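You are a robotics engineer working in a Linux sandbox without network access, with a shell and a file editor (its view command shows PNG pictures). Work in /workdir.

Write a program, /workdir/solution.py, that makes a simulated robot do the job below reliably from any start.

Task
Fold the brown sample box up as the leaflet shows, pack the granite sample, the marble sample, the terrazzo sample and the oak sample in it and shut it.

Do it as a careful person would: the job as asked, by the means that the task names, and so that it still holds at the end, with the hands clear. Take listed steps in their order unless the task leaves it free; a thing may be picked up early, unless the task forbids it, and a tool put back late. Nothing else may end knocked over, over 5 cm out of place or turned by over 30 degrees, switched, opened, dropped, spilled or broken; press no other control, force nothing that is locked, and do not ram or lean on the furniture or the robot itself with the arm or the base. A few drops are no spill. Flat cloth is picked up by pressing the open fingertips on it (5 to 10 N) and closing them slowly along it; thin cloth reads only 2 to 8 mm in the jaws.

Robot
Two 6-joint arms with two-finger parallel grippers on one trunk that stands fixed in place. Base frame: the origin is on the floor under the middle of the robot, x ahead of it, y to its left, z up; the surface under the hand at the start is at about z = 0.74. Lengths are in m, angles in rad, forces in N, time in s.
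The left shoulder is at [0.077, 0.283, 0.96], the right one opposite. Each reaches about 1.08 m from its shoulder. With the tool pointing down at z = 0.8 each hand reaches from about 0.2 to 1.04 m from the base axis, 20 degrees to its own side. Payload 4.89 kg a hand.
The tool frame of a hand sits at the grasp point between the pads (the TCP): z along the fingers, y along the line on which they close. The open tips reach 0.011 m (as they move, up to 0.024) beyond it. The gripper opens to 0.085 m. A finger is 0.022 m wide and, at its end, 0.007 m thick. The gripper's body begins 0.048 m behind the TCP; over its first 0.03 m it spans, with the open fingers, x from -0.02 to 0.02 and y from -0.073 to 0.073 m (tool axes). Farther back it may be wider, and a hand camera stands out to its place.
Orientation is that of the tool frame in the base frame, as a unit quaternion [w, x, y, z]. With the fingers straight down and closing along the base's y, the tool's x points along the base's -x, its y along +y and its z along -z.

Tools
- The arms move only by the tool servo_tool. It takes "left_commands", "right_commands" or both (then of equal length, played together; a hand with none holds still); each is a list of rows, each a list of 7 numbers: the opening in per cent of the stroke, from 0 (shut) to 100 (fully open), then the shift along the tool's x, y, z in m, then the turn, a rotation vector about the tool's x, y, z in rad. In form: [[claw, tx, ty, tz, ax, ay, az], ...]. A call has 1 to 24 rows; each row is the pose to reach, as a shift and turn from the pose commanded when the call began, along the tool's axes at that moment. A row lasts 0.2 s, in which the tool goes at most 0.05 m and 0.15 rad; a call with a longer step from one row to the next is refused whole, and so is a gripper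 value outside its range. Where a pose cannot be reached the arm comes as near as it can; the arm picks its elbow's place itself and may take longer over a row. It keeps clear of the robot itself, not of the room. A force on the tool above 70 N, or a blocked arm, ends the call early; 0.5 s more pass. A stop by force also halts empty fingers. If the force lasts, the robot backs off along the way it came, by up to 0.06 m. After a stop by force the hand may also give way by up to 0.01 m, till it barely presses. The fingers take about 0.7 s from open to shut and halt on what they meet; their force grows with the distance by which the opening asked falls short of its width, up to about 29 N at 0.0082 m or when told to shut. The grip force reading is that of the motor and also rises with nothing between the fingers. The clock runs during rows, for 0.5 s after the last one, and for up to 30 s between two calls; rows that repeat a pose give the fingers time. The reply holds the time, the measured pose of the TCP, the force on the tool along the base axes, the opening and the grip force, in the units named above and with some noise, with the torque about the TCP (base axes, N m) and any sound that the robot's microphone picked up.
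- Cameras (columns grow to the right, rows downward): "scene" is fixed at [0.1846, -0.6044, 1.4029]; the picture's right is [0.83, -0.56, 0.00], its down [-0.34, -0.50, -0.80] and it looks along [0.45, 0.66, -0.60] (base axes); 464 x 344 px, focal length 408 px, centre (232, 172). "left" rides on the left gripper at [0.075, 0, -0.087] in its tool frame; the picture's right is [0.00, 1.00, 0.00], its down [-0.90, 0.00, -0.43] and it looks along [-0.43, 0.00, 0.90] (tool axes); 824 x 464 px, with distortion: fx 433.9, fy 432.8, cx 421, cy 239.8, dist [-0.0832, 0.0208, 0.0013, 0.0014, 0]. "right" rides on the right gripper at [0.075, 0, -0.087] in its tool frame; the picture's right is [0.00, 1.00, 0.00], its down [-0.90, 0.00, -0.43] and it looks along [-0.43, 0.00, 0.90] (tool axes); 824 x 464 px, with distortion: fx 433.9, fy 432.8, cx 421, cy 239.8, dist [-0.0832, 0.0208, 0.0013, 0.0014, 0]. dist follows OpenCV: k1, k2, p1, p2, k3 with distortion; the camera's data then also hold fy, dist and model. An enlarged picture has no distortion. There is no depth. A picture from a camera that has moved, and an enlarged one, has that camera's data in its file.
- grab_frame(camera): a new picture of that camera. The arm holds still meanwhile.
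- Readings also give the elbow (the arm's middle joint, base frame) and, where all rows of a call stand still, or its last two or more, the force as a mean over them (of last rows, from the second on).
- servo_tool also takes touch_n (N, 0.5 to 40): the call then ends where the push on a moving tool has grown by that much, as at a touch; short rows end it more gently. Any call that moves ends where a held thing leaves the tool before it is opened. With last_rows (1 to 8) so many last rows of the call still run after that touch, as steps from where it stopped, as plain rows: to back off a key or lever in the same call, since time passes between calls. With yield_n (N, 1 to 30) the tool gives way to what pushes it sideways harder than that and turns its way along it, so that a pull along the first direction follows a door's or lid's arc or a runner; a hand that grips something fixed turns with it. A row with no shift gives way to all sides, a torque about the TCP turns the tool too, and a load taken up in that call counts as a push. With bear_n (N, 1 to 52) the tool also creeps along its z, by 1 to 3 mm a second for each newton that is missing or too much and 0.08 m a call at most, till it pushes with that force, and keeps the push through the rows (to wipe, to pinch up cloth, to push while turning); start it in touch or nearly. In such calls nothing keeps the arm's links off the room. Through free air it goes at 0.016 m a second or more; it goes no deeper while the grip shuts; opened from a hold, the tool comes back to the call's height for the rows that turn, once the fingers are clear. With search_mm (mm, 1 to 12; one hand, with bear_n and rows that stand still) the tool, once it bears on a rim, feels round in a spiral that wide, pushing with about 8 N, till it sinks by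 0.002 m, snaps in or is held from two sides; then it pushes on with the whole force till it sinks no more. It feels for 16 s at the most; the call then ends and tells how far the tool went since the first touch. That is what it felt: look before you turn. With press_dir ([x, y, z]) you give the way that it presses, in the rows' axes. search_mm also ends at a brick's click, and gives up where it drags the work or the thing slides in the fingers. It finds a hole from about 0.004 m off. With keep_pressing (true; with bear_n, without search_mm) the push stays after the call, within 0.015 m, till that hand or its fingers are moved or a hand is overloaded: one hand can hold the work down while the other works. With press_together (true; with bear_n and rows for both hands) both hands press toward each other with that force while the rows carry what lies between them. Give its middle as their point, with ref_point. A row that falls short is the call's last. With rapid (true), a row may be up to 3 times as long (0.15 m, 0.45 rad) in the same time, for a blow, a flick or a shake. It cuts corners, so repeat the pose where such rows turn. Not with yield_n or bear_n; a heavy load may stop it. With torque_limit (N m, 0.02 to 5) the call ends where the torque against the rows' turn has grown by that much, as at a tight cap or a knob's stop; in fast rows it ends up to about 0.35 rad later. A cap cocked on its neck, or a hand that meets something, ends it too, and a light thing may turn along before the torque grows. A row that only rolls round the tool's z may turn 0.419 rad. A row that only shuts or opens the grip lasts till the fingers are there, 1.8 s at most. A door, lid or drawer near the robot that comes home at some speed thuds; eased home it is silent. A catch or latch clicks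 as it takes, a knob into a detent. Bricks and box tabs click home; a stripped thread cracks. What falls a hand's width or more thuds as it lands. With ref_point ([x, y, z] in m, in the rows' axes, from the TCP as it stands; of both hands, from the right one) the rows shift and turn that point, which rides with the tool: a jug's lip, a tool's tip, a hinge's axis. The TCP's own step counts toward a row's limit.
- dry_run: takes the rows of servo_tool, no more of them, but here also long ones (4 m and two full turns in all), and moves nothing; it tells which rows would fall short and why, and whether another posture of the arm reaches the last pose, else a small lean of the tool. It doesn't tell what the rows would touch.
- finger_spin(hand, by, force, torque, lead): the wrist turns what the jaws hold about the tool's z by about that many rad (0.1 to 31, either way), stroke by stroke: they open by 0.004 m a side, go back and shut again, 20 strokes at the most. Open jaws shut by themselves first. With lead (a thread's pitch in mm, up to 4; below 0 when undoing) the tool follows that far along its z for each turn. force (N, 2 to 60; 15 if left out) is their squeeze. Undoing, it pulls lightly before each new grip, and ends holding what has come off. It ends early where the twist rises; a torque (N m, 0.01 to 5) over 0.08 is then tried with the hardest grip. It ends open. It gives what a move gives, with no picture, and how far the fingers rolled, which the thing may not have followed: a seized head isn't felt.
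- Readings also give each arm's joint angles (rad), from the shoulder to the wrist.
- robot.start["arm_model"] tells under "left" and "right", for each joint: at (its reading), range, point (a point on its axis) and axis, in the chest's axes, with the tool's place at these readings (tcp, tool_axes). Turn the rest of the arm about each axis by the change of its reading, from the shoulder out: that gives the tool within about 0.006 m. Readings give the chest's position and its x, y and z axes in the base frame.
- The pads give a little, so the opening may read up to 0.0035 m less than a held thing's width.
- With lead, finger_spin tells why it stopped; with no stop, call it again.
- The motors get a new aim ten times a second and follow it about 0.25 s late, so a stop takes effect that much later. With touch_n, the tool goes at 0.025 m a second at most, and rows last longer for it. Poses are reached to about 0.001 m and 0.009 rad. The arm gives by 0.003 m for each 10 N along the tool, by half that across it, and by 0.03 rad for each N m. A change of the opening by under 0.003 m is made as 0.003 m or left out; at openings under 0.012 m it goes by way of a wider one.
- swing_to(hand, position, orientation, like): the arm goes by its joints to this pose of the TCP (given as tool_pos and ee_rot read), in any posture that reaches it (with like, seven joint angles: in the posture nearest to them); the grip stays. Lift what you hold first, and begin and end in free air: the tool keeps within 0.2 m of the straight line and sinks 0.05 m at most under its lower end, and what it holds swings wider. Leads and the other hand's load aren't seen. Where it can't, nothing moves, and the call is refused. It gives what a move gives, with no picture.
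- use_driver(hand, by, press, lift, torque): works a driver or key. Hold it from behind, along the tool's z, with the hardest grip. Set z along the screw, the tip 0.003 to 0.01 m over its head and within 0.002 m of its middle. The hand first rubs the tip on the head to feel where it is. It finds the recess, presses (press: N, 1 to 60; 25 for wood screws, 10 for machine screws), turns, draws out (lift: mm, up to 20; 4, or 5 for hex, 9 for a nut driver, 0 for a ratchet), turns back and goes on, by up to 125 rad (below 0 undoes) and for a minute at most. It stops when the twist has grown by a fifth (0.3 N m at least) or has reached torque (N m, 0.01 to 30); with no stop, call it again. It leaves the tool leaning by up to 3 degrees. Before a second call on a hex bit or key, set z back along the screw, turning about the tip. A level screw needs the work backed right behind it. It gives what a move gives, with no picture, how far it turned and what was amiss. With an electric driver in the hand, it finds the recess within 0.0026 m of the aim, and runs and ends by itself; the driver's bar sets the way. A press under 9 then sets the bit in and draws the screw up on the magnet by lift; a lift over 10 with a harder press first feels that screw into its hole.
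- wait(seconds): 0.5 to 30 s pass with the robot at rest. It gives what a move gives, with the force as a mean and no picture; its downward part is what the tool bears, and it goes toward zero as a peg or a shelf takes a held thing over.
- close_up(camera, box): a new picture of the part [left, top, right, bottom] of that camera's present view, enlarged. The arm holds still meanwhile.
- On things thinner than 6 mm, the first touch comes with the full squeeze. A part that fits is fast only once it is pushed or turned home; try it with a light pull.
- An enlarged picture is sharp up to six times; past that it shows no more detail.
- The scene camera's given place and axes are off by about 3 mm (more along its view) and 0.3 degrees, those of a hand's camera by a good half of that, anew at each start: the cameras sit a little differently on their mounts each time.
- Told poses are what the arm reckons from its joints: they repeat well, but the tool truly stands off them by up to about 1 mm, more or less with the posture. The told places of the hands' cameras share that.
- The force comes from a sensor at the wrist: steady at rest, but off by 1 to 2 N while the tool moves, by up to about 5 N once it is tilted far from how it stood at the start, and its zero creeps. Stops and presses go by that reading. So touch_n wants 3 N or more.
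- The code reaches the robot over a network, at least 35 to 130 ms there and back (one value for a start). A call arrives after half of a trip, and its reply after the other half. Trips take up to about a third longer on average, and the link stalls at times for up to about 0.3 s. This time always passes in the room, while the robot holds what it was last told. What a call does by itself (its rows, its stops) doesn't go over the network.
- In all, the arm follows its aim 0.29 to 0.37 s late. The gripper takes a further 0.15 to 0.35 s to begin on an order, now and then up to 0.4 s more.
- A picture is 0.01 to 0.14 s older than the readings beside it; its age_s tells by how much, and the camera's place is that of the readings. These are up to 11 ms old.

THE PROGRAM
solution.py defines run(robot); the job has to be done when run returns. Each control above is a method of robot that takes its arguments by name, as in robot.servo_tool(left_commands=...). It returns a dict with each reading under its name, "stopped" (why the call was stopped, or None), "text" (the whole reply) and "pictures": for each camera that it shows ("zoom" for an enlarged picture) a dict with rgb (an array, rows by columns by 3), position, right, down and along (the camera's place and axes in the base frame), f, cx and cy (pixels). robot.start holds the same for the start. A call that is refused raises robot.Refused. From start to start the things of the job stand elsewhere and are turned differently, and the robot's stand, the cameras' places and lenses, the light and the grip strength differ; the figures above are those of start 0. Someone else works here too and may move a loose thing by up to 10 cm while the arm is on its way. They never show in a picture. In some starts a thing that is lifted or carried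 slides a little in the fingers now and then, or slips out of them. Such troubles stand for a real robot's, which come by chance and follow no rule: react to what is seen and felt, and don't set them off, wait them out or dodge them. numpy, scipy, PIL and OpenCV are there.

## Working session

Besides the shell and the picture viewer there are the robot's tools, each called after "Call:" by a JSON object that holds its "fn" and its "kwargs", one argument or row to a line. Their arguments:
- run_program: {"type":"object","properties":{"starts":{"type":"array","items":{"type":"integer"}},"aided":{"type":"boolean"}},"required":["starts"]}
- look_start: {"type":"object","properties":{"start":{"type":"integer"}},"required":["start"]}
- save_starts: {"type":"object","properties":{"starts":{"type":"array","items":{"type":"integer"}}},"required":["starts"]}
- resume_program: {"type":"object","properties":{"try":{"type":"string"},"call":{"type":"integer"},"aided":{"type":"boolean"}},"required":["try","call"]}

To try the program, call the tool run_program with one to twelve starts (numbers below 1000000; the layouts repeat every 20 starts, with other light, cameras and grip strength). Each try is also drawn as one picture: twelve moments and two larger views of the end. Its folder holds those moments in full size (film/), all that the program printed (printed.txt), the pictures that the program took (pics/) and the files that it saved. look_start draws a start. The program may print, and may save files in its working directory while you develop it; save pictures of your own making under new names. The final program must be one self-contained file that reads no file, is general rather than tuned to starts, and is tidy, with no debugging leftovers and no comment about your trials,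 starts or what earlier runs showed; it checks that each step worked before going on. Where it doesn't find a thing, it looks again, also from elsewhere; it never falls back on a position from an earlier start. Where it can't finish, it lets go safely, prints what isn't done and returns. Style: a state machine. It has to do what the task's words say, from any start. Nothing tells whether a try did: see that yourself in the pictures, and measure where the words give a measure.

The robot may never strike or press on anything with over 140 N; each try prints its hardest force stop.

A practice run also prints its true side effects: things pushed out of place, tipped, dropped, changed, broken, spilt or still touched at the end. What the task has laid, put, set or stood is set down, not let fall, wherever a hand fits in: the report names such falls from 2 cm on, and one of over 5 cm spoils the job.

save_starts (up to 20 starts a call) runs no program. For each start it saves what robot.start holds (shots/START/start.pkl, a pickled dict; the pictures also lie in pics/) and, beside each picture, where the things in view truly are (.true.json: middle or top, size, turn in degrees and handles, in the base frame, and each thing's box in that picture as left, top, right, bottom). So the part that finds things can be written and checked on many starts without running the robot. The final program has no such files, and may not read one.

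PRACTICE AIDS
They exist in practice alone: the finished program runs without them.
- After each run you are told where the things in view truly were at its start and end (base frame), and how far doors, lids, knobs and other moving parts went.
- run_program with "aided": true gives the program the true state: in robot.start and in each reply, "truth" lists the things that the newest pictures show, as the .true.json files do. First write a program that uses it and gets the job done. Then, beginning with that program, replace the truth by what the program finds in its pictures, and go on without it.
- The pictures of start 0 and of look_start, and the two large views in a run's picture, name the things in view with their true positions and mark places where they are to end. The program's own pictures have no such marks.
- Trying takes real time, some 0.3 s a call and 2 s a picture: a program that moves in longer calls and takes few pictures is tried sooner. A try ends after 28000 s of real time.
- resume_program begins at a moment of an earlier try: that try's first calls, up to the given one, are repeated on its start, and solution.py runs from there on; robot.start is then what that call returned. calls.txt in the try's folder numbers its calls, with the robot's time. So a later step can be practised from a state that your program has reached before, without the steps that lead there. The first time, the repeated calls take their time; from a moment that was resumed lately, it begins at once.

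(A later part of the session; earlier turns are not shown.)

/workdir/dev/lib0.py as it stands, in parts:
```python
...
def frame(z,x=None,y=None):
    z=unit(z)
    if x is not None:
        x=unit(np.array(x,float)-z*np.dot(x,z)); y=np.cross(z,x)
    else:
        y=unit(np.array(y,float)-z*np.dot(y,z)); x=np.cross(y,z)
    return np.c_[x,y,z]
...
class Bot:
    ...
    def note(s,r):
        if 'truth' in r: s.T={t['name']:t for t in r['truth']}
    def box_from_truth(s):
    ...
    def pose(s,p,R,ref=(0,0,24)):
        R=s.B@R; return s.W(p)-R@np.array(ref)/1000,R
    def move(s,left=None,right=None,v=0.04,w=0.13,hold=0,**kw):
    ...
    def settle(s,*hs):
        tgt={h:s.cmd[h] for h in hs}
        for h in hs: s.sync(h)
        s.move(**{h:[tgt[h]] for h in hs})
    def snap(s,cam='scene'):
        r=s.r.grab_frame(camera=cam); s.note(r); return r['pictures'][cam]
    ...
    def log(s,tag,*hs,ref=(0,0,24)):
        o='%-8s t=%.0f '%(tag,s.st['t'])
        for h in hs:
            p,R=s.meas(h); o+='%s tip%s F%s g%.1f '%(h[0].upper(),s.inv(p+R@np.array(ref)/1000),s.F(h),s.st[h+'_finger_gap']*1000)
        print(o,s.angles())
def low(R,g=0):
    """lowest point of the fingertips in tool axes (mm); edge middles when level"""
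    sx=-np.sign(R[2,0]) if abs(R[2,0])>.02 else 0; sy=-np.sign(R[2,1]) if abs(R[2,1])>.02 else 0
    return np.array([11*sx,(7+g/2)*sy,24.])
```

Call:
{"fn": "run_program", "kwargs": {
  "starts": [16],
  "aided": true
}}

```text
start 16: the program ran to its end; ended at 22 s after 19 calls; force stops 0; side effects: sb box is still touched; picture: runs/009_start16/film.png
truly, at the start (base frame, m): brown sample box middle [0.535, -0.033, 0.741], turned 4.0 degrees; granite sample middle [0.609, 0.339, 0.75], turned -3.0 degrees; brown sample box inside top [0.535, -0.032, 0.743], turned 4.0 degrees; marble sample middle [0.678, 0.249, 0.75], turned 40.0 degrees; terrazzo sample middle [0.556, -0.441, 0.75], turned -10.0 degrees; oak sample middle [0.608, -0.315, 0.75], turned 70.0 degrees; brown sample box lid middle [0.519, 0.183, 0.741], turned to 0.0 degrees (shut 90.0, open 0.0); brown sample box inner wall middle [0.547, -0.2, 0.741], turned to 0.0 degrees (shut 90.0, open 0.0); brown sample box back wall middle [0.527, 0.078, 0.741], turned to -0.0 degrees (shut 90.0, open 0.0); brown sample box right lid wing middle [0.625, 0.194, 0.741], turned to 0.0 degrees (shut 90.0, open 0.0); brown sample box wall top middle [0.545, -0.172, 0.741], turned to -0.0 degrees (shut 90.0, open 0.0); brown sample box right back ear middle [0.643, 0.085, 0.741], turned to 0.0 degrees (shut 90.0, open 0.0); brown sample box front wall middle [0.543, -0.144, 0.741], turned to -0.0 degrees (shut 90.0, open 0.0); brown sample box left lid wing middle [0.413, 0.179, 0.741], turned to 0.0 degrees (shut 90.0, open 0.0); brown sample box right front ear middle [0.659, -0.137, 0.741], turned to -0.0 degrees (shut 90.0, open 0.0); brown sample box left back ear middle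 [0.411, 0.068, 0.741], turned to 0.0 degrees (shut 90.0, open 0.0)
truly, at the end (base frame, m): brown sample box middle [0.533, -0.034, 0.741], turned 4.0 degrees; brown sample box inside top [0.533, -0.032, 0.743], turned 4.0 degrees; marble sample middle [0.678, 0.249, 0.75], turned 40.0 degrees; terrazzo sample middle [0.556, -0.441, 0.75], turned -10.0 degrees; oak sample middle [0.608, -0.315, 0.75], turned 70.0 degrees; brown sample box right side middle [0.649, -0.026, 0.746], turned to 10.9 degrees (shut 90.0, open 0.0); brown sample box back wall middle [0.526, 0.077, 0.741], turned to 0.1 degrees (shut 90.0, open 0.0); brown sample box right front ear middle [0.656, -0.139, 0.746], turned to -0.0 degrees (shut 90.0, open 0.0); brown sample box front wall middle [0.541, -0.145, 0.742], turned to 0.0 degrees (shut 90.0, open 0.0); brown sample box left side middle [0.417, -0.041, 0.741], turned to 0.1 degrees (shut 90.0, open 0.0); brown sample box right back ear middle [0.642, 0.084, 0.746], turned to 0.1 degrees (shut 90.0, open 0.0); brown sample box wall top middle [0.542, -0.173, 0.742], turned to -0.0 degrees (shut 90.0, open 0.0); leaflet middle [0.872, -0.045, 0.873], turned -98.0 degrees; brown sample box left front ear middle [0.425, -0.154, 0.742], turned to -0.0 degrees (shut 90.0, open 0.0); brown sample box inner wall middle [0.544, -0.2, 0.742], turned to -0.0 degrees (shut 90.0, open 0.0)
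truly, parts that move: brown sample box lid turns from 90 (shut) to 0 (open) degrees: 0 at the start, 0 to 0 on the way, 0 at the end; brown sample box inner wall turns from 90 (shut) to 0 (open) degrees: 0 at the start, 0 to 0 on the way, -0 at the end; brown sample box back wall turns from 90 (shut) to 0 (open) degrees: -0 at the start, -0 to 0.1 on the way, 0.1 at the end; brown sample box right lid wing turns from 90 (shut) to 0 (open) degrees: 0 at the start, 0 to 0 on the way, 0 at the end; brown sample box wall top turns from 90 (shut) to 0 (open) degrees: -0 at the start, -0 to -0 on the way, -0 at the end; brown sample box right back ear turns from 90 (shut) to 0 (open) degrees: 0 at the start, 0 to 0.1 on the way, 0.1 at the end; brown sample box front wall turns from 90 (shut) to 0 (open) degrees: -0 at the start, -0 to -0 on the way, 0 at the end; brown sample box left lid wing turns from 90 (shut) to 0 (open) degrees: 0 at the start, 0 to 0 on the way, 0 at the end
hold     t=8 L tip[9.4 1.  8.2] F[-5.4  1.8 30.3] g0.0 R tip[158.8 -30.1  61.2] F[ 0.3 -0.3  0.2] g0.0   | box [-0.1 -1.   1. ] yaw 4 tilt 0
face [0. 1. 0.] (11, 0, 24)
u143.0   t=12 R tip[143.6 -30.    0.8] F[1.5 0.7 3. ] g0.0   | box [-0.1 -1.   1. ] yaw 4 tilt 0
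u132.0   t=14 R tip[138.9 -31.    1. ] F[18.2  0.1  0.5] g0.0   | box [-1.1 -0.9  1. ] yaw 4 tilt 0
th4      t=15 R tip[138.5 -31.1   4.2] F[19.9 -3.   0.4] g0.0  Rs=4 | box [-1.1 -0.9  1. ] yaw 4 tilt 0
th8      t=16 R tip[138.  -31.1   7.5] F[19.3 -2.9 -0.4] g0.0  Rs=8 | box [-1.1 -0.9  1. ] yaw 4 tilt 0
th12     t=17 R tip[137.1 -31.2  10.9] F[19.5 -3.1 -0.2] g0.0  Rs=12 | box [-2.1 -0.9  1. ] yaw 4 tilt 0
th16     t=18 R tip[136.3 -31.3  14. ] F[19.2 -3.   0.3] g0.0  Rs=16 | box [-2.1 -0.9  1. ] yaw 4 tilt 0
th22     t=19 R tip[134.4 -31.3  19.7] F[19.  -0.9  2.5] g0.0  Rs=23 | box [-2.1 -0.9  1. ] yaw 4 tilt 0
th30     t=20 R tip[130.7 -31.   26.9] F[15.8 -1.9  4.2] g0.0  Rs=32 | box [-2.1 -0.9  1. ] yaw 4 tilt 0
rel      t=22 R tip[145.3 -30.2  25. ] F[-0.5 -0.3  0.4] g0.0  Rs=11 | box [-2.1 -0.9  1. ] yaw 4 tilt 0
```

```bash
cd /workdir; cat > dev/e2.py <<'E'
def run(robot):
    b=Bot(robot); b.box_from_truth()
    L=frame([0,-np.sin(.6),-np.cos(.6)],x=[0,1,0])
    D=frame([0,0,-1],x=[-1,0,0])
    b.move(left=[(*b.pose([10,50,60],L),0)],right=[(*b.pose([160,-30,60],D),0)])
    b.snap('right'); b.snap('scene')
    b.settle('left','right')
    b.move(left=[b.pose([0,10,8],L,low(L))])
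    b.move(left=[b.pose([0,10,-10],L,low(L))],v=0.003,hold=2); b.log('hold','left','right')
    D,ref=frame([-.04,0,-1],x=[-1,0,0]),(11,0,24)
    b.move(right=[b.pose([160,-30,60],D,ref),b.pose([146,-30,5],D,ref)]); b.settle('right')
    b.move(right=[b.pose([u,-30,-0.7],D,ref) for u in [143,132]],v=0.003)
    b.move(right=[b.pose([91.5+49*np.cos(t)-9,-30,-0.7+49*np.sin(t)],D,ref) for t in np.radians([4,8,12,16,22,30,36,42])],v=0.005); b.log('arc','right',ref=ref)
    b.move(right=[b.pose([146,-30,30],D,ref)],v=0.01,hold=3); b.log('rel','right',ref=ref)
    D=frame([-.6,0,-1],x=[-1,0,0])
    b.move(right=[b.pose([150,-30,15],D,ref)])
    def arc(t0,t1,r=35): return [b.pose([91.5+r*np.cos(t)+1.5*np.sin(t),-30,max(13,1.5+r*np.sin(t)-1.5*np.cos(t))],frame([-.6*(1-min(1,t/1.3)),0,-1],x=[-1,0,0]),ref) for t in np.radians(np.linspace(t0,t1,max(2,int(abs(t1-t0)/8))))]
    def arc2(t1):
        t=np.radians(t1); return b.pose([91.5+49*np.cos(t)+1.5,-30,25],frame([0,0,-1],x=[-1,0,0]),ref)
    b.move(right=arc(20,65),v=0.006,hold=2); b.log('push','right',ref=ref)
    b.move(right=[b.pose([146,-30,25],frame([0,0,-1],x=[-1,0,0]),ref)],v=0.01,hold=3); b.log('rel','right',ref=ref)
    for t in [90,100,110,110,120]:
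        b.move(right=[arc2(t)],v=0.008,hold=2); b.log('push','right',ref=ref)
        if t==120: b.st=robot.wait(seconds=10); b.note(b.st); b.log('held','right',ref=ref)
        b.move(right=[arc2(40)],v=0.01,hold=1); b.log('rel','right',ref=ref)
        b.st=robot.wait(seconds=10); b.note(b.st); b.log('wait')
    b.st=robot.wait(seconds=30); b.note(b.st); b.log('wait')
    b.snap('left');b.snap('scene')
E
cat dev/lib0.py dev/e2.py > solution.py
```

```text
(no output)
```

Call:
{"fn": "run_program", "kwargs": {
  "starts": [16],
  "aided": true
}}

```text
start 16: the program ran to its end; ended at 144 s after 33 calls; force stops 0; side effects: sb box is still touched; picture: runs/010_start16/film.png
truly, at the start (base frame, m): brown sample box middle [0.535, -0.033, 0.741], turned 4.0 degrees; granite sample middle [0.609, 0.339, 0.75], turned -3.0 degrees; brown sample box inside top [0.535, -0.032, 0.743], turned 4.0 degrees; marble sample middle [0.678, 0.249, 0.75], turned 40.0 degrees; terrazzo sample middle [0.556, -0.441, 0.75], turned -10.0 degrees; oak sample middle [0.608, -0.315, 0.75], turned 70.0 degrees; brown sample box lid middle [0.519, 0.183, 0.741], turned to 0.0 degrees (shut 90.0, open 0.0); brown sample box inner wall middle [0.547, -0.2, 0.741], turned to 0.0 degrees (shut 90.0, open 0.0); brown sample box back wall middle [0.527, 0.078, 0.741], turned to -0.0 degrees (shut 90.0, open 0.0); brown sample box right lid wing middle [0.625, 0.194, 0.741], turned to 0.0 degrees (shut 90.0, open 0.0); brown sample box wall top middle [0.545, -0.172, 0.741], turned to -0.0 degrees (shut 90.0, open 0.0); brown sample box right back ear middle [0.643, 0.085, 0.741], turned to 0.0 degrees (shut 90.0, open 0.0); brown sample box front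 wall middle [0.543, -0.144, 0.741], turned to -0.0 degrees (shut 90.0, open 0.0); brown sample box left lid wing middle [0.413, 0.179, 0.741], turned to 0.0 degrees (shut 90.0, open 0.0); brown sample box right front ear middle [0.659, -0.137, 0.741], turned to -0.0 degrees (shut 90.0, open 0.0); brown sample box left back ear middle [0.411, 0.068, 0.741], turned to 0.0 degrees (shut 90.0, open 0.0)
truly, at the end (base frame, m): brown sample box middle [0.535, -0.034, 0.741], turned 4.0 degrees; brown sample box inside top [0.535, -0.032, 0.743], turned 4.0 degrees; marble sample middle [0.678, 0.249, 0.75], turned 40.0 degrees; terrazzo sample middle [0.556, -0.441, 0.75], turned -10.0 degrees; oak sample middle [0.608, -0.315, 0.75], turned 70.0 degrees; brown sample box right side middle [0.631, -0.028, 0.766], turned to 79.7 degrees (shut 90.0, open 0.0); brown sample box right front ear middle [0.638, -0.14, 0.766], turned to -0.7 degrees (shut 90.0, open 0.0); brown sample box back wall middle [0.528, 0.077, 0.741], turned to 0.1 degrees (shut 90.0, open 0.0); brown sample box left side middle [0.419, -0.042, 0.742], turned to 0.1 degrees (shut 90.0, open 0.0); brown sample box front wall middle [0.542, -0.145, 0.742], turned to 0.0 degrees (shut 90.0, open 0.0); brown sample box right back ear middle [0.624, 0.083, 0.765], turned to -0.7 degrees (shut 90.0, open 0.0); brown sample box wall top middle [0.544, -0.173, 0.742], turned to -0.0 degrees (shut 90.0, open 0.0); brown sample box left front ear middle [0.426, -0.154, 0.742], turned to -0.0 degrees (shut 90.0, open 0.0); brown sample box inner wall middle [0.546, -0.2, 0.742], turned to -0.0 degrees (shut 90.0, open 0.0); leaflet middle [0.872, -0.045, 0.873], turned -98.0 degrees
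truly, parts that move: brown sample box lid turns from 90 (shut) to 0 (open) degrees: 0 at the start, -0.1 to 0 on the way, -0.1 at the end; brown sample box inner wall turns from 90 (shut) to 0 (open) degrees: 0 at the start, 0 to 0 on the way, -0 at the end; brown sample box back wall turns from 90 (shut) to 0 (open) degrees: -0 at the start, -0 to 0.1 on the way, 0.1 at the end; brown sample box right lid wing turns from 90 (shut) to 0 (open) degrees: 0 at the start, 0 to 0 on the way, 0 at the end; brown sample box wall top turns from 90 (shut) to 0 (open) degrees: -0 at the start, -0 to -0 on the way, -0 at the end; brown sample box right back ear turns from 90 (shut) to 0 (open) degrees: 0 at the start, -0.8 to 0.1 on the way, -0.7 at the end; brown sample box front wall turns from 90 (shut) to 0 (open) degrees: -0 at the start, -0 to -0 on the way, 0 at the end; brown sample box left lid wing turns from 90 (shut) to 0 (open) degrees: 0 at the start, 0 to 0 on the way, 0 at the end
hold     t=8 L tip[0.7 1.1 8.2] F[-5.3  1.9 30. ] g0.0 R tip[159.5 -30.   61.2] F[ 0.2 -0.2  0.1] g0.0   | box [-0.1 -1.   1. ] yaw 4 tilt 0
arc      t=17 R tip[124.6 -31.5  35.1] F[13.8 -2.6  6.9] g0.0  Rs=45 | box [-2.1 -0.9  1. ] yaw 4 tilt 0
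rel      t=19 R tip[145.5 -30.5  29.1] F[-0.2 -0.2  0.3] g0.0  Rs=18 | box [-2.1 -0.9  1. ] yaw 4 tilt 0
push     t=24 R tip[108.  -30.2  32.3] F[4.1 1.  0. ] g0.0  Rs=68 | box [-1.1 -0.9  1. ] yaw 4 tilt 0
rel      t=26 R tip[145.8 -30.2  24.1] F[-0.3 -0.2  0.3] g0.0  Rs=33 | box [-1.1 -0.9  1. ] yaw 4 tilt 0
push     t=29 R tip[ 94.7 -30.7  26.1] F[ 3.9 -0.3  2. ] g0.0  Rs=86 | box [-1.1 -0.9  1. ] yaw 4 tilt 0
rel      t=30 R tip[129.8 -30.4  24.5] F[-0.  -0.2  0.2] g0.0  Rs=43 | box [-1.1 -0.9  1. ] yaw 4 tilt 0
wait     t=41  Rs=43 | box [-1.1 -0.9  1. ] yaw 4 tilt 0
push     t=43 R tip[ 85.8 -30.5  24.8] F[6.6 0.4 0.8] g0.0  Rs=104 | box [-1.1 -0.9  1. ] yaw 4 tilt 0
rel      t=45 R tip[129.7 -30.5  24. ] F[-0.4 -0.2  0.3] g0.0  Rs=52 | box [-1.1 -0.9  1. ] yaw 4 tilt 0
wait     t=56  Rs=52 | box [-1.1 -0.9  1. ] yaw 4 tilt 0
push     t=58 R tip[ 77.3 -30.5  24.6] F[ 6.8 -0.7  0.5] g0.0  Rs=122 | box [-1.1 -0.9  1. ] yaw 4 tilt 0
rel      t=61 R tip[130.1 -30.1  23.9] F[-0.1 -0.1  0.2] g0.0  Rs=62 | box [-1.1 -0.9  1. ] yaw 4 tilt 0
wait     t=71  Rs=62 | box [-1.1 -0.9  1. ] yaw 4 tilt 0
push     t=74 R tip[ 77.9 -31.   24.6] F[6.  0.2 0.4] g0.0  Rs=122 | box [-1.1 -0.9  1. ] yaw 4 tilt 0
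rel      t=76 R tip[129.7 -30.5  23.9] F[-0.2 -0.4  0.4] g0.0  Rs=65 | box [-1.1 -0.9  1. ] yaw 4 tilt 0
wait     t=87  Rs=65 | box [-0.1 -1.   1. ] yaw 4 tilt 0
push     t=89 R tip[ 69.8 -31.   24.9] F[6.6 0.1 1.7] g0.0  Rs=134 | box [-0.1 -1.   1. ] yaw 4 tilt 0
held     t=100 R tip[ 69.6 -31.1  24.9] F[ 6.  -0.2  2.2] g0.0  Rs=135 Rfe=-1 Rbe=-1 | box [-0.1 -1.   1. ] yaw 4 tilt 0
rel      t=102 R tip[130.2 -30.5  24.2] F[ 0.2 -0.5  0.5] g0.0  Rs=80 Rfe=-1 Rbe=-1 | box [-0.1 -1.   1. ] yaw 4 tilt 0
wait     t=113  Rs=80 Rfe=-1 Rbe=-1 | box [-0.1 -1.   1. ] yaw 4 tilt 0
wait     t=144  Rs=80 Rfe=-1 Rbe=-1 | box [-0.1 -1.   1. ] yaw 4 tilt 0
```

```bash
cd /workdir; python3 - <<'E'
s=open('dev/e2.py').read()
s=s[:s.index("    def arc(t0")]+'''    V=frame([0,0,-1],x=[-1,0,0])
    def arc(t0,t1,r=35): return [b.pose([91.5+r*np.cos(t)+1.5*np.sin(t),-30,max(13,1.5+r*np.sin(t)-1.5*np.cos(t))],frame([-.6*(1-min(1,t/1.3)),0,-1],x=[-1,0,0]),ref) for t in np.radians(np.linspace(t0,t1,max(2,int(abs(t1-t0)/8))))]
    b.move(right=arc(20,65),v=0.006); b.log('push','right',ref=ref)
    for t,hold in [(110,0),(110,10),(110,30),(110,30),(135,0),(135,10),(135,30),(160,0),(160,10)]:
        b.move(right=arc(65,t),v=0.008); b.log('push','right',ref=ref)
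        if hold: b.st=robot.wait(seconds=hold); b.note(b.st); b.log('held%d'%hold,'right',ref=ref)
        b.move(right=arc(t,40),v=0.01); b.log('rel')
    b.st=robot.wait(seconds=30); b.note(b.st); b.log('wait')
    b.snap('scene')
'''
open('dev/e4.py','w').write(s)
E
cat dev/lib0.py dev/e4.py > solution.py
```

```text
(no output)
```

Call:
{"fn": "run_program", "kwargs": {
  "starts": [16],
  "aided": true
}}

```text
start 16: the program ran to its end; ended at 228 s after 39 calls; force stops 0; side effects: sb box is still touched; picture: runs/011_start16/film.png
truly, at the start (base frame, m): brown sample box middle [0.535, -0.033, 0.741], turned 4.0 degrees; granite sample middle [0.609, 0.339, 0.75], turned -3.0 degrees; brown sample box inside top [0.535, -0.032, 0.743], turned 4.0 degrees; marble sample middle [0.678, 0.249, 0.75], turned 40.0 degrees; terrazzo sample middle [0.556, -0.441, 0.75], turned -10.0 degrees; oak sample middle [0.608, -0.315, 0.75], turned 70.0 degrees; brown sample box lid middle [0.519, 0.183, 0.741], turned to 0.0 degrees (shut 90.0, open 0.0); brown sample box inner wall middle [0.547, -0.2, 0.741], turned to 0.0 degrees (shut 90.0, open 0.0); brown sample box back wall middle [0.527, 0.078, 0.741], turned to -0.0 degrees (shut 90.0, open 0.0); brown sample box right lid wing middle [0.625, 0.194, 0.741], turned to 0.0 degrees (shut 90.0, open 0.0); brown sample box wall top middle [0.545, -0.172, 0.741], turned to -0.0 degrees (shut 90.0, open 0.0); brown sample box right back ear middle [0.643, 0.085, 0.741], turned to 0.0 degrees (shut 90.0, open 0.0); brown sample box front wall middle [0.543, -0.144, 0.741], turned to -0.0 degrees (shut 90.0, open 0.0); brown sample box left lid wing middle [0.413, 0.179, 0.741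], turned to 0.0 degrees (shut 90.0, open 0.0); brown sample box right front ear middle [0.659, -0.137, 0.741], turned to -0.0 degrees (shut 90.0, open 0.0); brown sample box left back ear middle [0.411, 0.068, 0.741], turned to 0.0 degrees (shut 90.0, open 0.0)
truly, at the end (base frame, m): brown sample box middle [0.535, -0.034, 0.741], turned 3.0 degrees; granite sample middle [0.609, 0.339, 0.75], turned -3.0 degrees; brown sample box inside top [0.535, -0.033, 0.743], turned 3.0 degrees; marble sample middle [0.678, 0.249, 0.75], turned 40.0 degrees; terrazzo sample middle [0.556, -0.441, 0.75], turned -10.0 degrees; oak sample middle [0.608, -0.315, 0.75], turned 70.0 degrees; brown sample box right side middle [0.626, -0.029, 0.766], turned to 89.5 degrees (shut 90.0, open 0.0); brown sample box right front ear middle [0.644, -0.138, 0.766], turned to -21.7 degrees (shut 90.0, open 0.0); brown sample box back wall middle [0.528, 0.077, 0.741], turned to 0.1 degrees (shut 90.0, open 0.0); brown sample box left side middle [0.419, -0.041, 0.742], turned to 0.1 degrees (shut 90.0, open 0.0); brown sample box front wall middle [0.541, -0.145, 0.742], turned to 0.0 degrees (shut 90.0, open 0.0); brown sample box right back ear middle [0.63, 0.08, 0.766], turned to -21.7 degrees (shut 90.0, open 0.0); brown sample box left back ear middle [0.413, 0.07, 0.742], turned to 0.2 degrees (shut 90.0, open 0.0); brown sample box wall top middle [0.543, -0.173, 0.742], turned to -0.0 degrees (shut 90.0, open 0.0); brown sample box left front ear middle [0.426, -0.153, 0.742], turned to -0.0 degrees (shut 90.0, open 0.0); brown sample box inner wall middle [0.545, -0.201, 0.742], turned to -0.0 degrees (shut 90.0, open 0.0)
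truly, parts that move: brown sample box lid turns from 90 (shut) to 0 (open) degrees: 0 at the start, 0 to 0 on the way, 0 at the end; brown sample box inner wall turns from 90 (shut) to 0 (open) degrees: 0 at the start, 0 to 0 on the way, -0 at the end; brown sample box back wall turns from 90 (shut) to 0 (open) degrees: -0 at the start, -0 to 0.1 on the way, 0.1 at the end; brown sample box right lid wing turns from 90 (shut) to 0 (open) degrees: 0 at the start, 0 to 0 on the way, 0 at the end; brown sample box wall top turns from 90 (shut) to 0 (open) degrees: -0 at the start, -0 to -0 on the way, -0 at the end; brown sample box right back ear turns from 90 (shut) to 0 (open) degrees: 0 at the start, -44.5 to 0.1 on the way, -21.7 at the end; brown sample box front wall turns from 90 (shut) to 0 (open) degrees: -0 at the start, -0 to 0.1 on the way, 0 at the end; brown sample box left lid wing turns from 90 (shut) to 0 (open) degrees: 0 at the start, 0 to 0 on the way, 0 at the end
s=46 | box [-2.1 -0.9  1. ] yaw 4 tilt 0
rel      t=18 R tip[145.4 -30.9  29.6] F[-0.1  0.   0.6] g0.0  Rs=19 | box [-2.1 -0.9  1. ] yaw 4 tilt 0
push     t=23 R tip[108.2 -30.2  32.9] F[ 3.7 -0.9 -0.9] g0.0  Rs=68 | box [-2.1 -0.9  1. ] yaw 4 tilt 0
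push     t=25 R tip[ 82.5 -30.1  36.2] F[4.4 1.  2.4] g0.0  Rs=104 | box [-2.1 -0.9  1. ] yaw 4 tilt 0
rel      t=28  Rs=52 | box [-2.1 -0.9  1. ] yaw 4 tilt 0
push     t=30 R tip[ 82.7 -30.6  35.5] F[ 4.2 -0.2  1.9] g0.0  Rs=104 | box [-1.1 -0.9  1. ] yaw 4 tilt 0
held10   t=41 R tip[ 82.5 -30.7  35.4] F[ 3.8 -0.2  2.2] g0.0  Rs=104 | box [-1.1 -0.9  1. ] yaw 4 tilt 0
rel      t=43  Rs=61 | box [-1.1 -0.9  1. ] yaw 4 tilt 0
push     t=46 R tip[ 82.7 -30.5  35.4] F[4.  1.7 0.9] g0.0  Rs=104 | box [-1.1 -0.9  1. ] yaw 4 tilt 0
held30   t=76 R tip[ 82.8 -30.9  35.3] F[4.  0.6 1.2] g0.0  Rs=105 | box [-1.1 -0.9  1. ] yaw 3 tilt 0
rel      t=79  Rs=61 | box [-1.1 -0.9  1. ] yaw 3 tilt 0
push     t=81 R tip[ 82.9 -30.7  35.1] F[4.2 0.2 0.8] g0.0  Rs=105 | box [-1.1 -0.9  1. ] yaw 3 tilt 0
held30   t=112 R tip[ 82.9 -30.8  35.1] F[ 4.1 -0.5  1. ] g0.0  Rs=105 | box [-1.1 -0.9  1. ] yaw 3 tilt 0
rel      t=114  Rs=61 | box [-1.1 -0.9  1. ] yaw 3 tilt 0
push     t=117 R tip[ 69.2 -30.5  28.5] F[2.9 1.1 3.8] g0.0  Rs=130 | box [-1.1 -0.9  1. ] yaw 3 tilt 0
rel      t=120  Rs=68 | box [-1.1 -0.9  1. ] yaw 3 tilt 0
push     t=123 R tip[ 69.  -30.5  28.4] F[ 3.2 -0.8  3.4] g0.0  Rs=131 | box [-1.1 -0.9  1. ] yaw 3 tilt 0
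held10   t=133 R tip[ 68.8 -30.5  28.2] F[ 2.7 -1.1  3.2] g0.0  Rs=132 | box [-1.1 -0.9  1. ] yaw 3 tilt 0
rel      t=136  Rs=78 | box [-1.1 -0.9  1. ] yaw 3 tilt 0
push     t=139 R tip[ 68.5 -30.5  27.4] F[2.3 0.5 3.7] g0.0  Rs=133 | box [-1.1 -0.9  1. ] yaw 3 tilt 0
held30   t=170 R tip[ 68.5 -30.6  27.3] F[2.3 0.  3.4] g0.0  Rs=133 | box [-0.1 -1.   1. ] yaw 3 tilt 0
rel      t=173  Rs=79 | box [-0.1 -1.   1. ] yaw 3 tilt 0
push     t=176 R tip[ 64.  -30.2  22.8] F[ 8.5 -0.4 16.2] g0.0  Rs=143 Rfe=-17 Rbe=-17 | box [-0.1 -1.   1. ] yaw 3 tilt 0
rel      t=180  Rs=82 Rfe=-8 Rbe=-8 | box [-0.1 -1.   1. ] yaw 3 tilt 0
push     t=183 R tip[ 63.7 -30.6  21.5] F[ 8.9 -1.9 14.5] g0.0  Rs=145 Rfe=-22 Rbe=-22 | box [-0.1 -1.   1. ] yaw 3 tilt 0
held10   t=194 R tip[ 61.7 -30.4  19. ] F[ 5.5 -1.8 10.1] g0.0  Rs=151 Rfe=-45 Rbe=-44 | box [-0.1 -1.   1. ] yaw 3 tilt 0
rel      t=198  Rs=90 Rfe=-22 Rbe=-22 | box [-0.1 -1.   1. ] yaw 3 tilt 0
wait     t=228  Rs=90 Rfe=-22 Rbe=-22 | box [-0.1 -1.   1. ] yaw 3 tilt 0
```

```bash
cd /workdir
cat > dev/lib1.py <<'E'
import numpy as np, cv2, pickle, json, time
from scipy.spatial.transform import Rotation as Rot
np.set_printoptions(precision=1,suppress=True,linewidth=200)
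U,V,Z=np.eye(3)
def sind(a): return np.sin(np.radians(a))
def cosd(a): return np.cos(np.radians(a))
def R_of(q): return Rot.from_quat([q[1],q[2],q[3],q[0]]).as_matrix()
def rot(v): return Rot.from_rotvec(v).as_matrix()
def unit(v): v=np.array(v,float); return v/np.linalg.norm(v)
def frame(z,x):
    z=unit(z); x=unit(np.array(x,float)-z*np.dot(x,z)); return np.c_[x,np.cross(z,x),z]
def leaning(to,deg,cam): return frame(-Z*cosd(deg)-np.array(to)*sind(deg),cam)
def tip_z(gap): return np.interp(gap,[0,20,43,60,75,85],[24,24,22,19,15,11.5])
def low(R,g=0):
    sx=-np.sign(R[2,0]) if abs(R[2,0])>.02 else 0; sy=-np.sign(R[2,1]) if abs(R[2,1])>.02 else 0
    return np.array([11*sx,(7+g/2)*sy,tip_z(g)])
SH={'right side':'Rs','left side':'Ls','right front ear':'Rfe','left front ear':'Lfe','right back ear':'Rbe','left back ear':'Lbe','front wall':'F','wall top':'T','inner wall':'I','back wall':'B','lid':'Lid','lid flap':'Fl','right lid wing':'Rw','left lid wing':'Lw'}
class Bot:
    def __init__(s,robot):
        s.r=robot; s.st=robot.start; s.cmd={}; s.claw={}; s.T={}; s.note(robot.start)
        if 'left_tool_pos' not in s.st: s.st=robot.wait(seconds=0.5); s.note(s.st)
        for h in('left','right'): s.sync(h); s.claw[h]=min(100,max(0,s.st[h+'_finger_gap']/0.00085))
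        s.C=np.zeros(3); s.B=np.eye(3); s.M=np.eye(3); s.H={'A':'right','B':'left'}
    def note(s,r):
        if 'truth' in r: s.T={t['name']:t for t in r['truth']}
    def locate(s):
        b=s.T['brown sample box']; C=np.array(b['centre'][:2]); th=np.radians(b['yaw'])
        num=den=0
        for n in ('lid flap','lid','inner wall','wall top','back wall','front wall'):
            t=s.T.get('brown sample box '+n)
            if t:
                d=np.array(t['pivot'][:2])-C; e=-(d[0]*np.cos(th)+d[1]*np.sin(th)); v=-d[0]*np.sin(th)+d[1]*np.cos(th); num+=e*v; den+=v*v
        if den>0.03: th+=np.clip(num/den,-.009,.009)
        s.C=np.r_[C,0.74]; s.B=rot([0,0,th]); s.M=np.eye(3); s.H={'A':'right','B':'left'}
        if s.B[0,0]<0: s.B=s.B@np.diag([-1.,1,1]); s.M=np.diag([1.,-1,1]); s.H={'A':'left','B':'right'}
    def W(s,p): return s.C+s.B@np.array(p,float)/1000
    def inv(s,p): return (np.array(p)-s.C)@s.B*1000
    def meas(s,h): return np.array(s.st[h+'_tool_pos']),R_of(s.st[h+'_ee_rot'])
    def sync(s,h): s.cmd[h]=s.meas(h)
    def F(s,k): return np.array(s.st[s.H[k]+'_contact_force'])@s.B
    def pose(s,p,R,ref=(0,0,24),gap=None):
        o=(s.W(p-R@np.array(ref,float)),s.B@R@s.M)
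        return o if gap is None else (*o,gap/.85)
    def where(s,k,ref=(0,0,24)):
        p,R=s.meas(s.H[k]); return s.inv(p)+s.B.T@R@s.M@np.array(ref,float)
    def shifted(s,k,d,gap=None):
        p,R=s.cmd[s.H[k]]; o=(p+s.B@np.array(d,float)/1000,R)
        return o if gap is None else (*o,gap/.85)
    def move(s,A=None,B=None,v=45,w=0.14,hold=0,**kw):
        way={s.H[k]:x for k,x in(('A',A),('B',B)) if x}
        n=max(len(x) for x in way.values()); rows={h:[] for h in way}; cur={h:(*s.cmd[h],s.claw[h]) for h in way}
        for i in range(n):
            seg={}; k=1
            for h,x in way.items():
                t=x[min(i,len(x)-1)]; t=(t[0],t[1],t[2] if len(t)>2 else cur[h][2])
                rv=Rot.from_matrix(cur[h][1].T@t[1]).as_rotvec(); seg[h]=(t,rv)
                k=max(k,int(np.ceil(max(np.linalg.norm(t[0]-cur[h][0])/v*1000,np.linalg.norm(rv)/w))))
            for h,(t,rv) in seg.items():
                for j in range(1,k+1): rows[h].append((cur[h][0]+(t[0]-cur[h][0])*j/k,cur[h][1]@rot(rv*j/k),t[2]))
                cur[h]=t
        for h in rows: rows[h]+=[rows[h][-1]]*hold
        N=len(next(iter(rows.values()))); a=0
        while a<N:
            m=1
            while m<24 and a+m<N and all(Rot.from_matrix(s.cmd[h][1].T@rows[h][a+m][1]).magnitude()<2.4 for h in rows): m+=1
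            args={}
            for h in rows:
                p0,R0=s.cmd[h]
                args[h+'_commands']=[[float(x) for x in(min(c,100),*(R0.T@(p-p0)),*Rot.from_matrix(R0.T@R).as_rotvec())] for p,R,c in rows[h][a:a+m]]
            s.st=s.r.servo_tool(**args,**kw); s.note(s.st)
            for h in rows:
                l=rows[h][a+m-1]; s.cmd[h]=l[:2]; s.claw[h]=l[2]
            a+=m
            extra=[l for l in s.st['text'].split('\n') if not l.startswith(('t:','left_','right_','chest','left joints','right joints')) and 'as much as was asked' not in l]
            if extra: print('   !',extra)
            if s.st['stopped']:
                for h in rows: s.sync(h)
                return s.st['stopped']
    def resync(s,*ks):
        for k in ks: s.sync(s.H[k])
    def wait(s,t): s.st=s.r.wait(seconds=t); s.note(s.st)
    def snap(s,cam='scene'):
        cam=s.H.get(cam,cam); r=s.r.grab_frame(camera=cam); s.note(r); return r['pictures'][cam]
    def ang(s,k):
        n=[a for a,c in SH.items() if c==k][0]; return s.T['brown sample box '+n]['now']
    def angles(s):
        o=' '.join('%s=%.0f'%(k,s.T['brown sample box '+n]['now']) for n,k in SH.items() if 'brown sample box '+n in s.T and abs(s.T['brown sample box '+n]['now'])>=1.5)
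        b=s.T.get('brown sample box')
        if b: o+=' |%s y%.0f%s'%(s.inv(b['centre'])[:2].round(),b['yaw'],' tilt%s'%b['tilt'] if b['tilt'] else '')
        return o
    def log(s,tag,*ks,ref=(0,0,24)):
        o='%-6s t=%.0f '%(tag,s.st['t'])
        for k in ks: o+='%s%s F%s '%(k,s.where(k,ref).round(),s.F(k))+('g%.1f '%(s.st[s.H[k]+'_finger_gap']*1000) if s.st[s.H[k]+'_finger_gap']>.001 else '')
        print(o,s.angles())
def P(*a): return np.array(a,float)
DOWN=frame(-Z,-U)
OWN={'A':-V,'B':V}
def overview(b):
    b.move(B=[b.pose(P(0,110,370),frame(-Z*.9-U*.43,-U),gap=85)],A=[b.pose(P(0,-260,250),DOWN,gap=0)])
    b.snap('scene'); b.snap('B'); b.locate()
def hold_floor(b,k,at,lean=30,z=2.9,sink=12,high=90):
    R=leaning(OWN[k],lean,OWN[k]); at=P(*at,z)
    b.move(**{k:[b.pose(at+Z*high,R,low(R),0),b.pose(at+Z*8,R,low(R))]}); b.resync(k)
    b.move(**{k:[b.pose(at-Z*sink,R,low(R))]},v=5)
def push_frame(e,lean,cam=-U,n=Z):
    R=frame(-n*cosd(lean)-e*sind(lean),cam)
    if abs(R[:,0]@e)>.3: return R,P(-11*np.sign(R[:,0]@e),0,24)
    return R,P(0,-7*np.sign(R[:,1]@e),24)
def pry(b,k,O,e,L,cam=-U,top=42,bite=9,high=70):
    R,ref=push_frame(e,2.3,cam); O=P(*O[:2],-.7)
    b.move(**{k:[b.pose(O+e*(L+8)+Z*high,R,ref,0),b.pose(O+e*(L+7)+Z*6,R,ref)]}); b.resync(k)
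    b.move(**{k:[b.pose(O+e*(L+3),R,ref),b.pose(O+e*(L-bite),R,ref)]},v=3); b.log('bite',k,ref=ref)
    b.move(**{k:[b.pose(O+e*(L*cosd(t)-bite)+Z*L*sind(t),R,ref) for t in np.linspace(0,top,9)[1:]]},v=5); b.log('pry',k,ref=ref)
    b.move(**{k:[b.pose(O+e*(L+8)+Z*L*sind(top),R,ref)]},v=10)
def on_panel(O,e,n,t,r): return O+r*(cosd(t)*e+sind(t)*n)+1.45*(sind(t)*e-cosd(t)*n)
def fold_flat(b,k,O,e,L,top,hold,cam=-U):
    R,ref=push_frame(e,30,cam)
    b.move(**{k:[b.pose(O+e*(L+8)+Z*12,R,ref)]}); b.log('rest')
    way=[]
    for t in np.linspace(20,top,int(top/8)):
        R,ref=push_frame(e,30*max(0,1-t/75),cam); p=on_panel(O,e,Z,t,L-13); p[2]=max(p[2],13)
        way.append(b.pose(p,R,ref))
    b.move(**{k:way},v=7); b.wait(hold); b.log('fold',k,ref=ref)
    b.move(**{k:[b.shifted(k,e*20+Z*15),b.shifted(k,e*45+Z*45)]},v=10); b.log('set')
def sides(b):
    hold_floor(b,'B',(0,15)); b.log('hold','B')
    for s in(1,-1):
        O=P(s*91.5,-25,1.45)
        pry(b,'A',O,s*U,49.2); fold_flat(b,'A',O,s*U,49.2,136,7)
    b.move(B=[b.shifted('B',Z*15)],v=5); b.move(B=[b.shifted('B',Z*80)])
def pinch_side(b,k,s):
    R=leaning(OWN[k],30,OWN[k]); at=P(s*91.5,0,0)+OWN[k]*30
    b.move(**{k:[b.pose(at+s*U*5+Z*85,R,gap=42),b.pose(at+s*U*5+Z*28,R)]}); b.resync(k)
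    b.move(**{k:[b.pose(at+Z*28,R),b.pose(at+Z*28,R,gap=0)]},hold=3)
def ear(b,k,s,top=150):
    e=OWN[k]; n=-s*U; O=P(s*91.5,0,30)+e*83.2
    def at(t):
        m=sind(t)*e-cosd(t)*n
        return on_panel(O,e,n,t,34)+m*max(11*abs(m[0])+7*abs(m[1]),7.5*abs(m[0])+18*abs(m[1]))
    b.move(**{k:[b.pose(at(-15)+Z*45,DOWN,gap=0),b.pose(at(-15),DOWN)]}); b.resync(k)
    b.move(**{k:[b.pose(at(t),DOWN) for t in np.linspace(-15,top,15)]},v=12); b.wait(6); b.log('ear',k)
    b.move(**{k:[b.pose(at(t),DOWN) for t in np.linspace(top,70,7)]+[b.pose(at(70)+Z*50,DOWN)]},v=15); b.log('set')
def ears(b):
    for k,o,order in(('A','B',(-1,1)),('B','A',(1,-1))):
        for s in order:
            b.locate()
            b.move(**{k:[b.pose(P(s*110,0,85)+OWN[k]*130,DOWN,gap=0)]})
            pinch_side(b,o,s); b.log('pinch',o)
            ear(b,k,s)
            b.move(**{o:[b.shifted(o,Z*0,gap=42)]*3+[b.shifted(o,Z*60)]})
E
cat > dev/e5.py <<'E'
def run(robot):
    b=Bot(robot); b.locate(); overview(b); print(len(b.T))
    sides(b); b.log('sides'); ears(b); b.log('ears')
    overview(b)
E
cat dev/lib1.py dev/e5.py > solution.py
```

```text
(no output)
```

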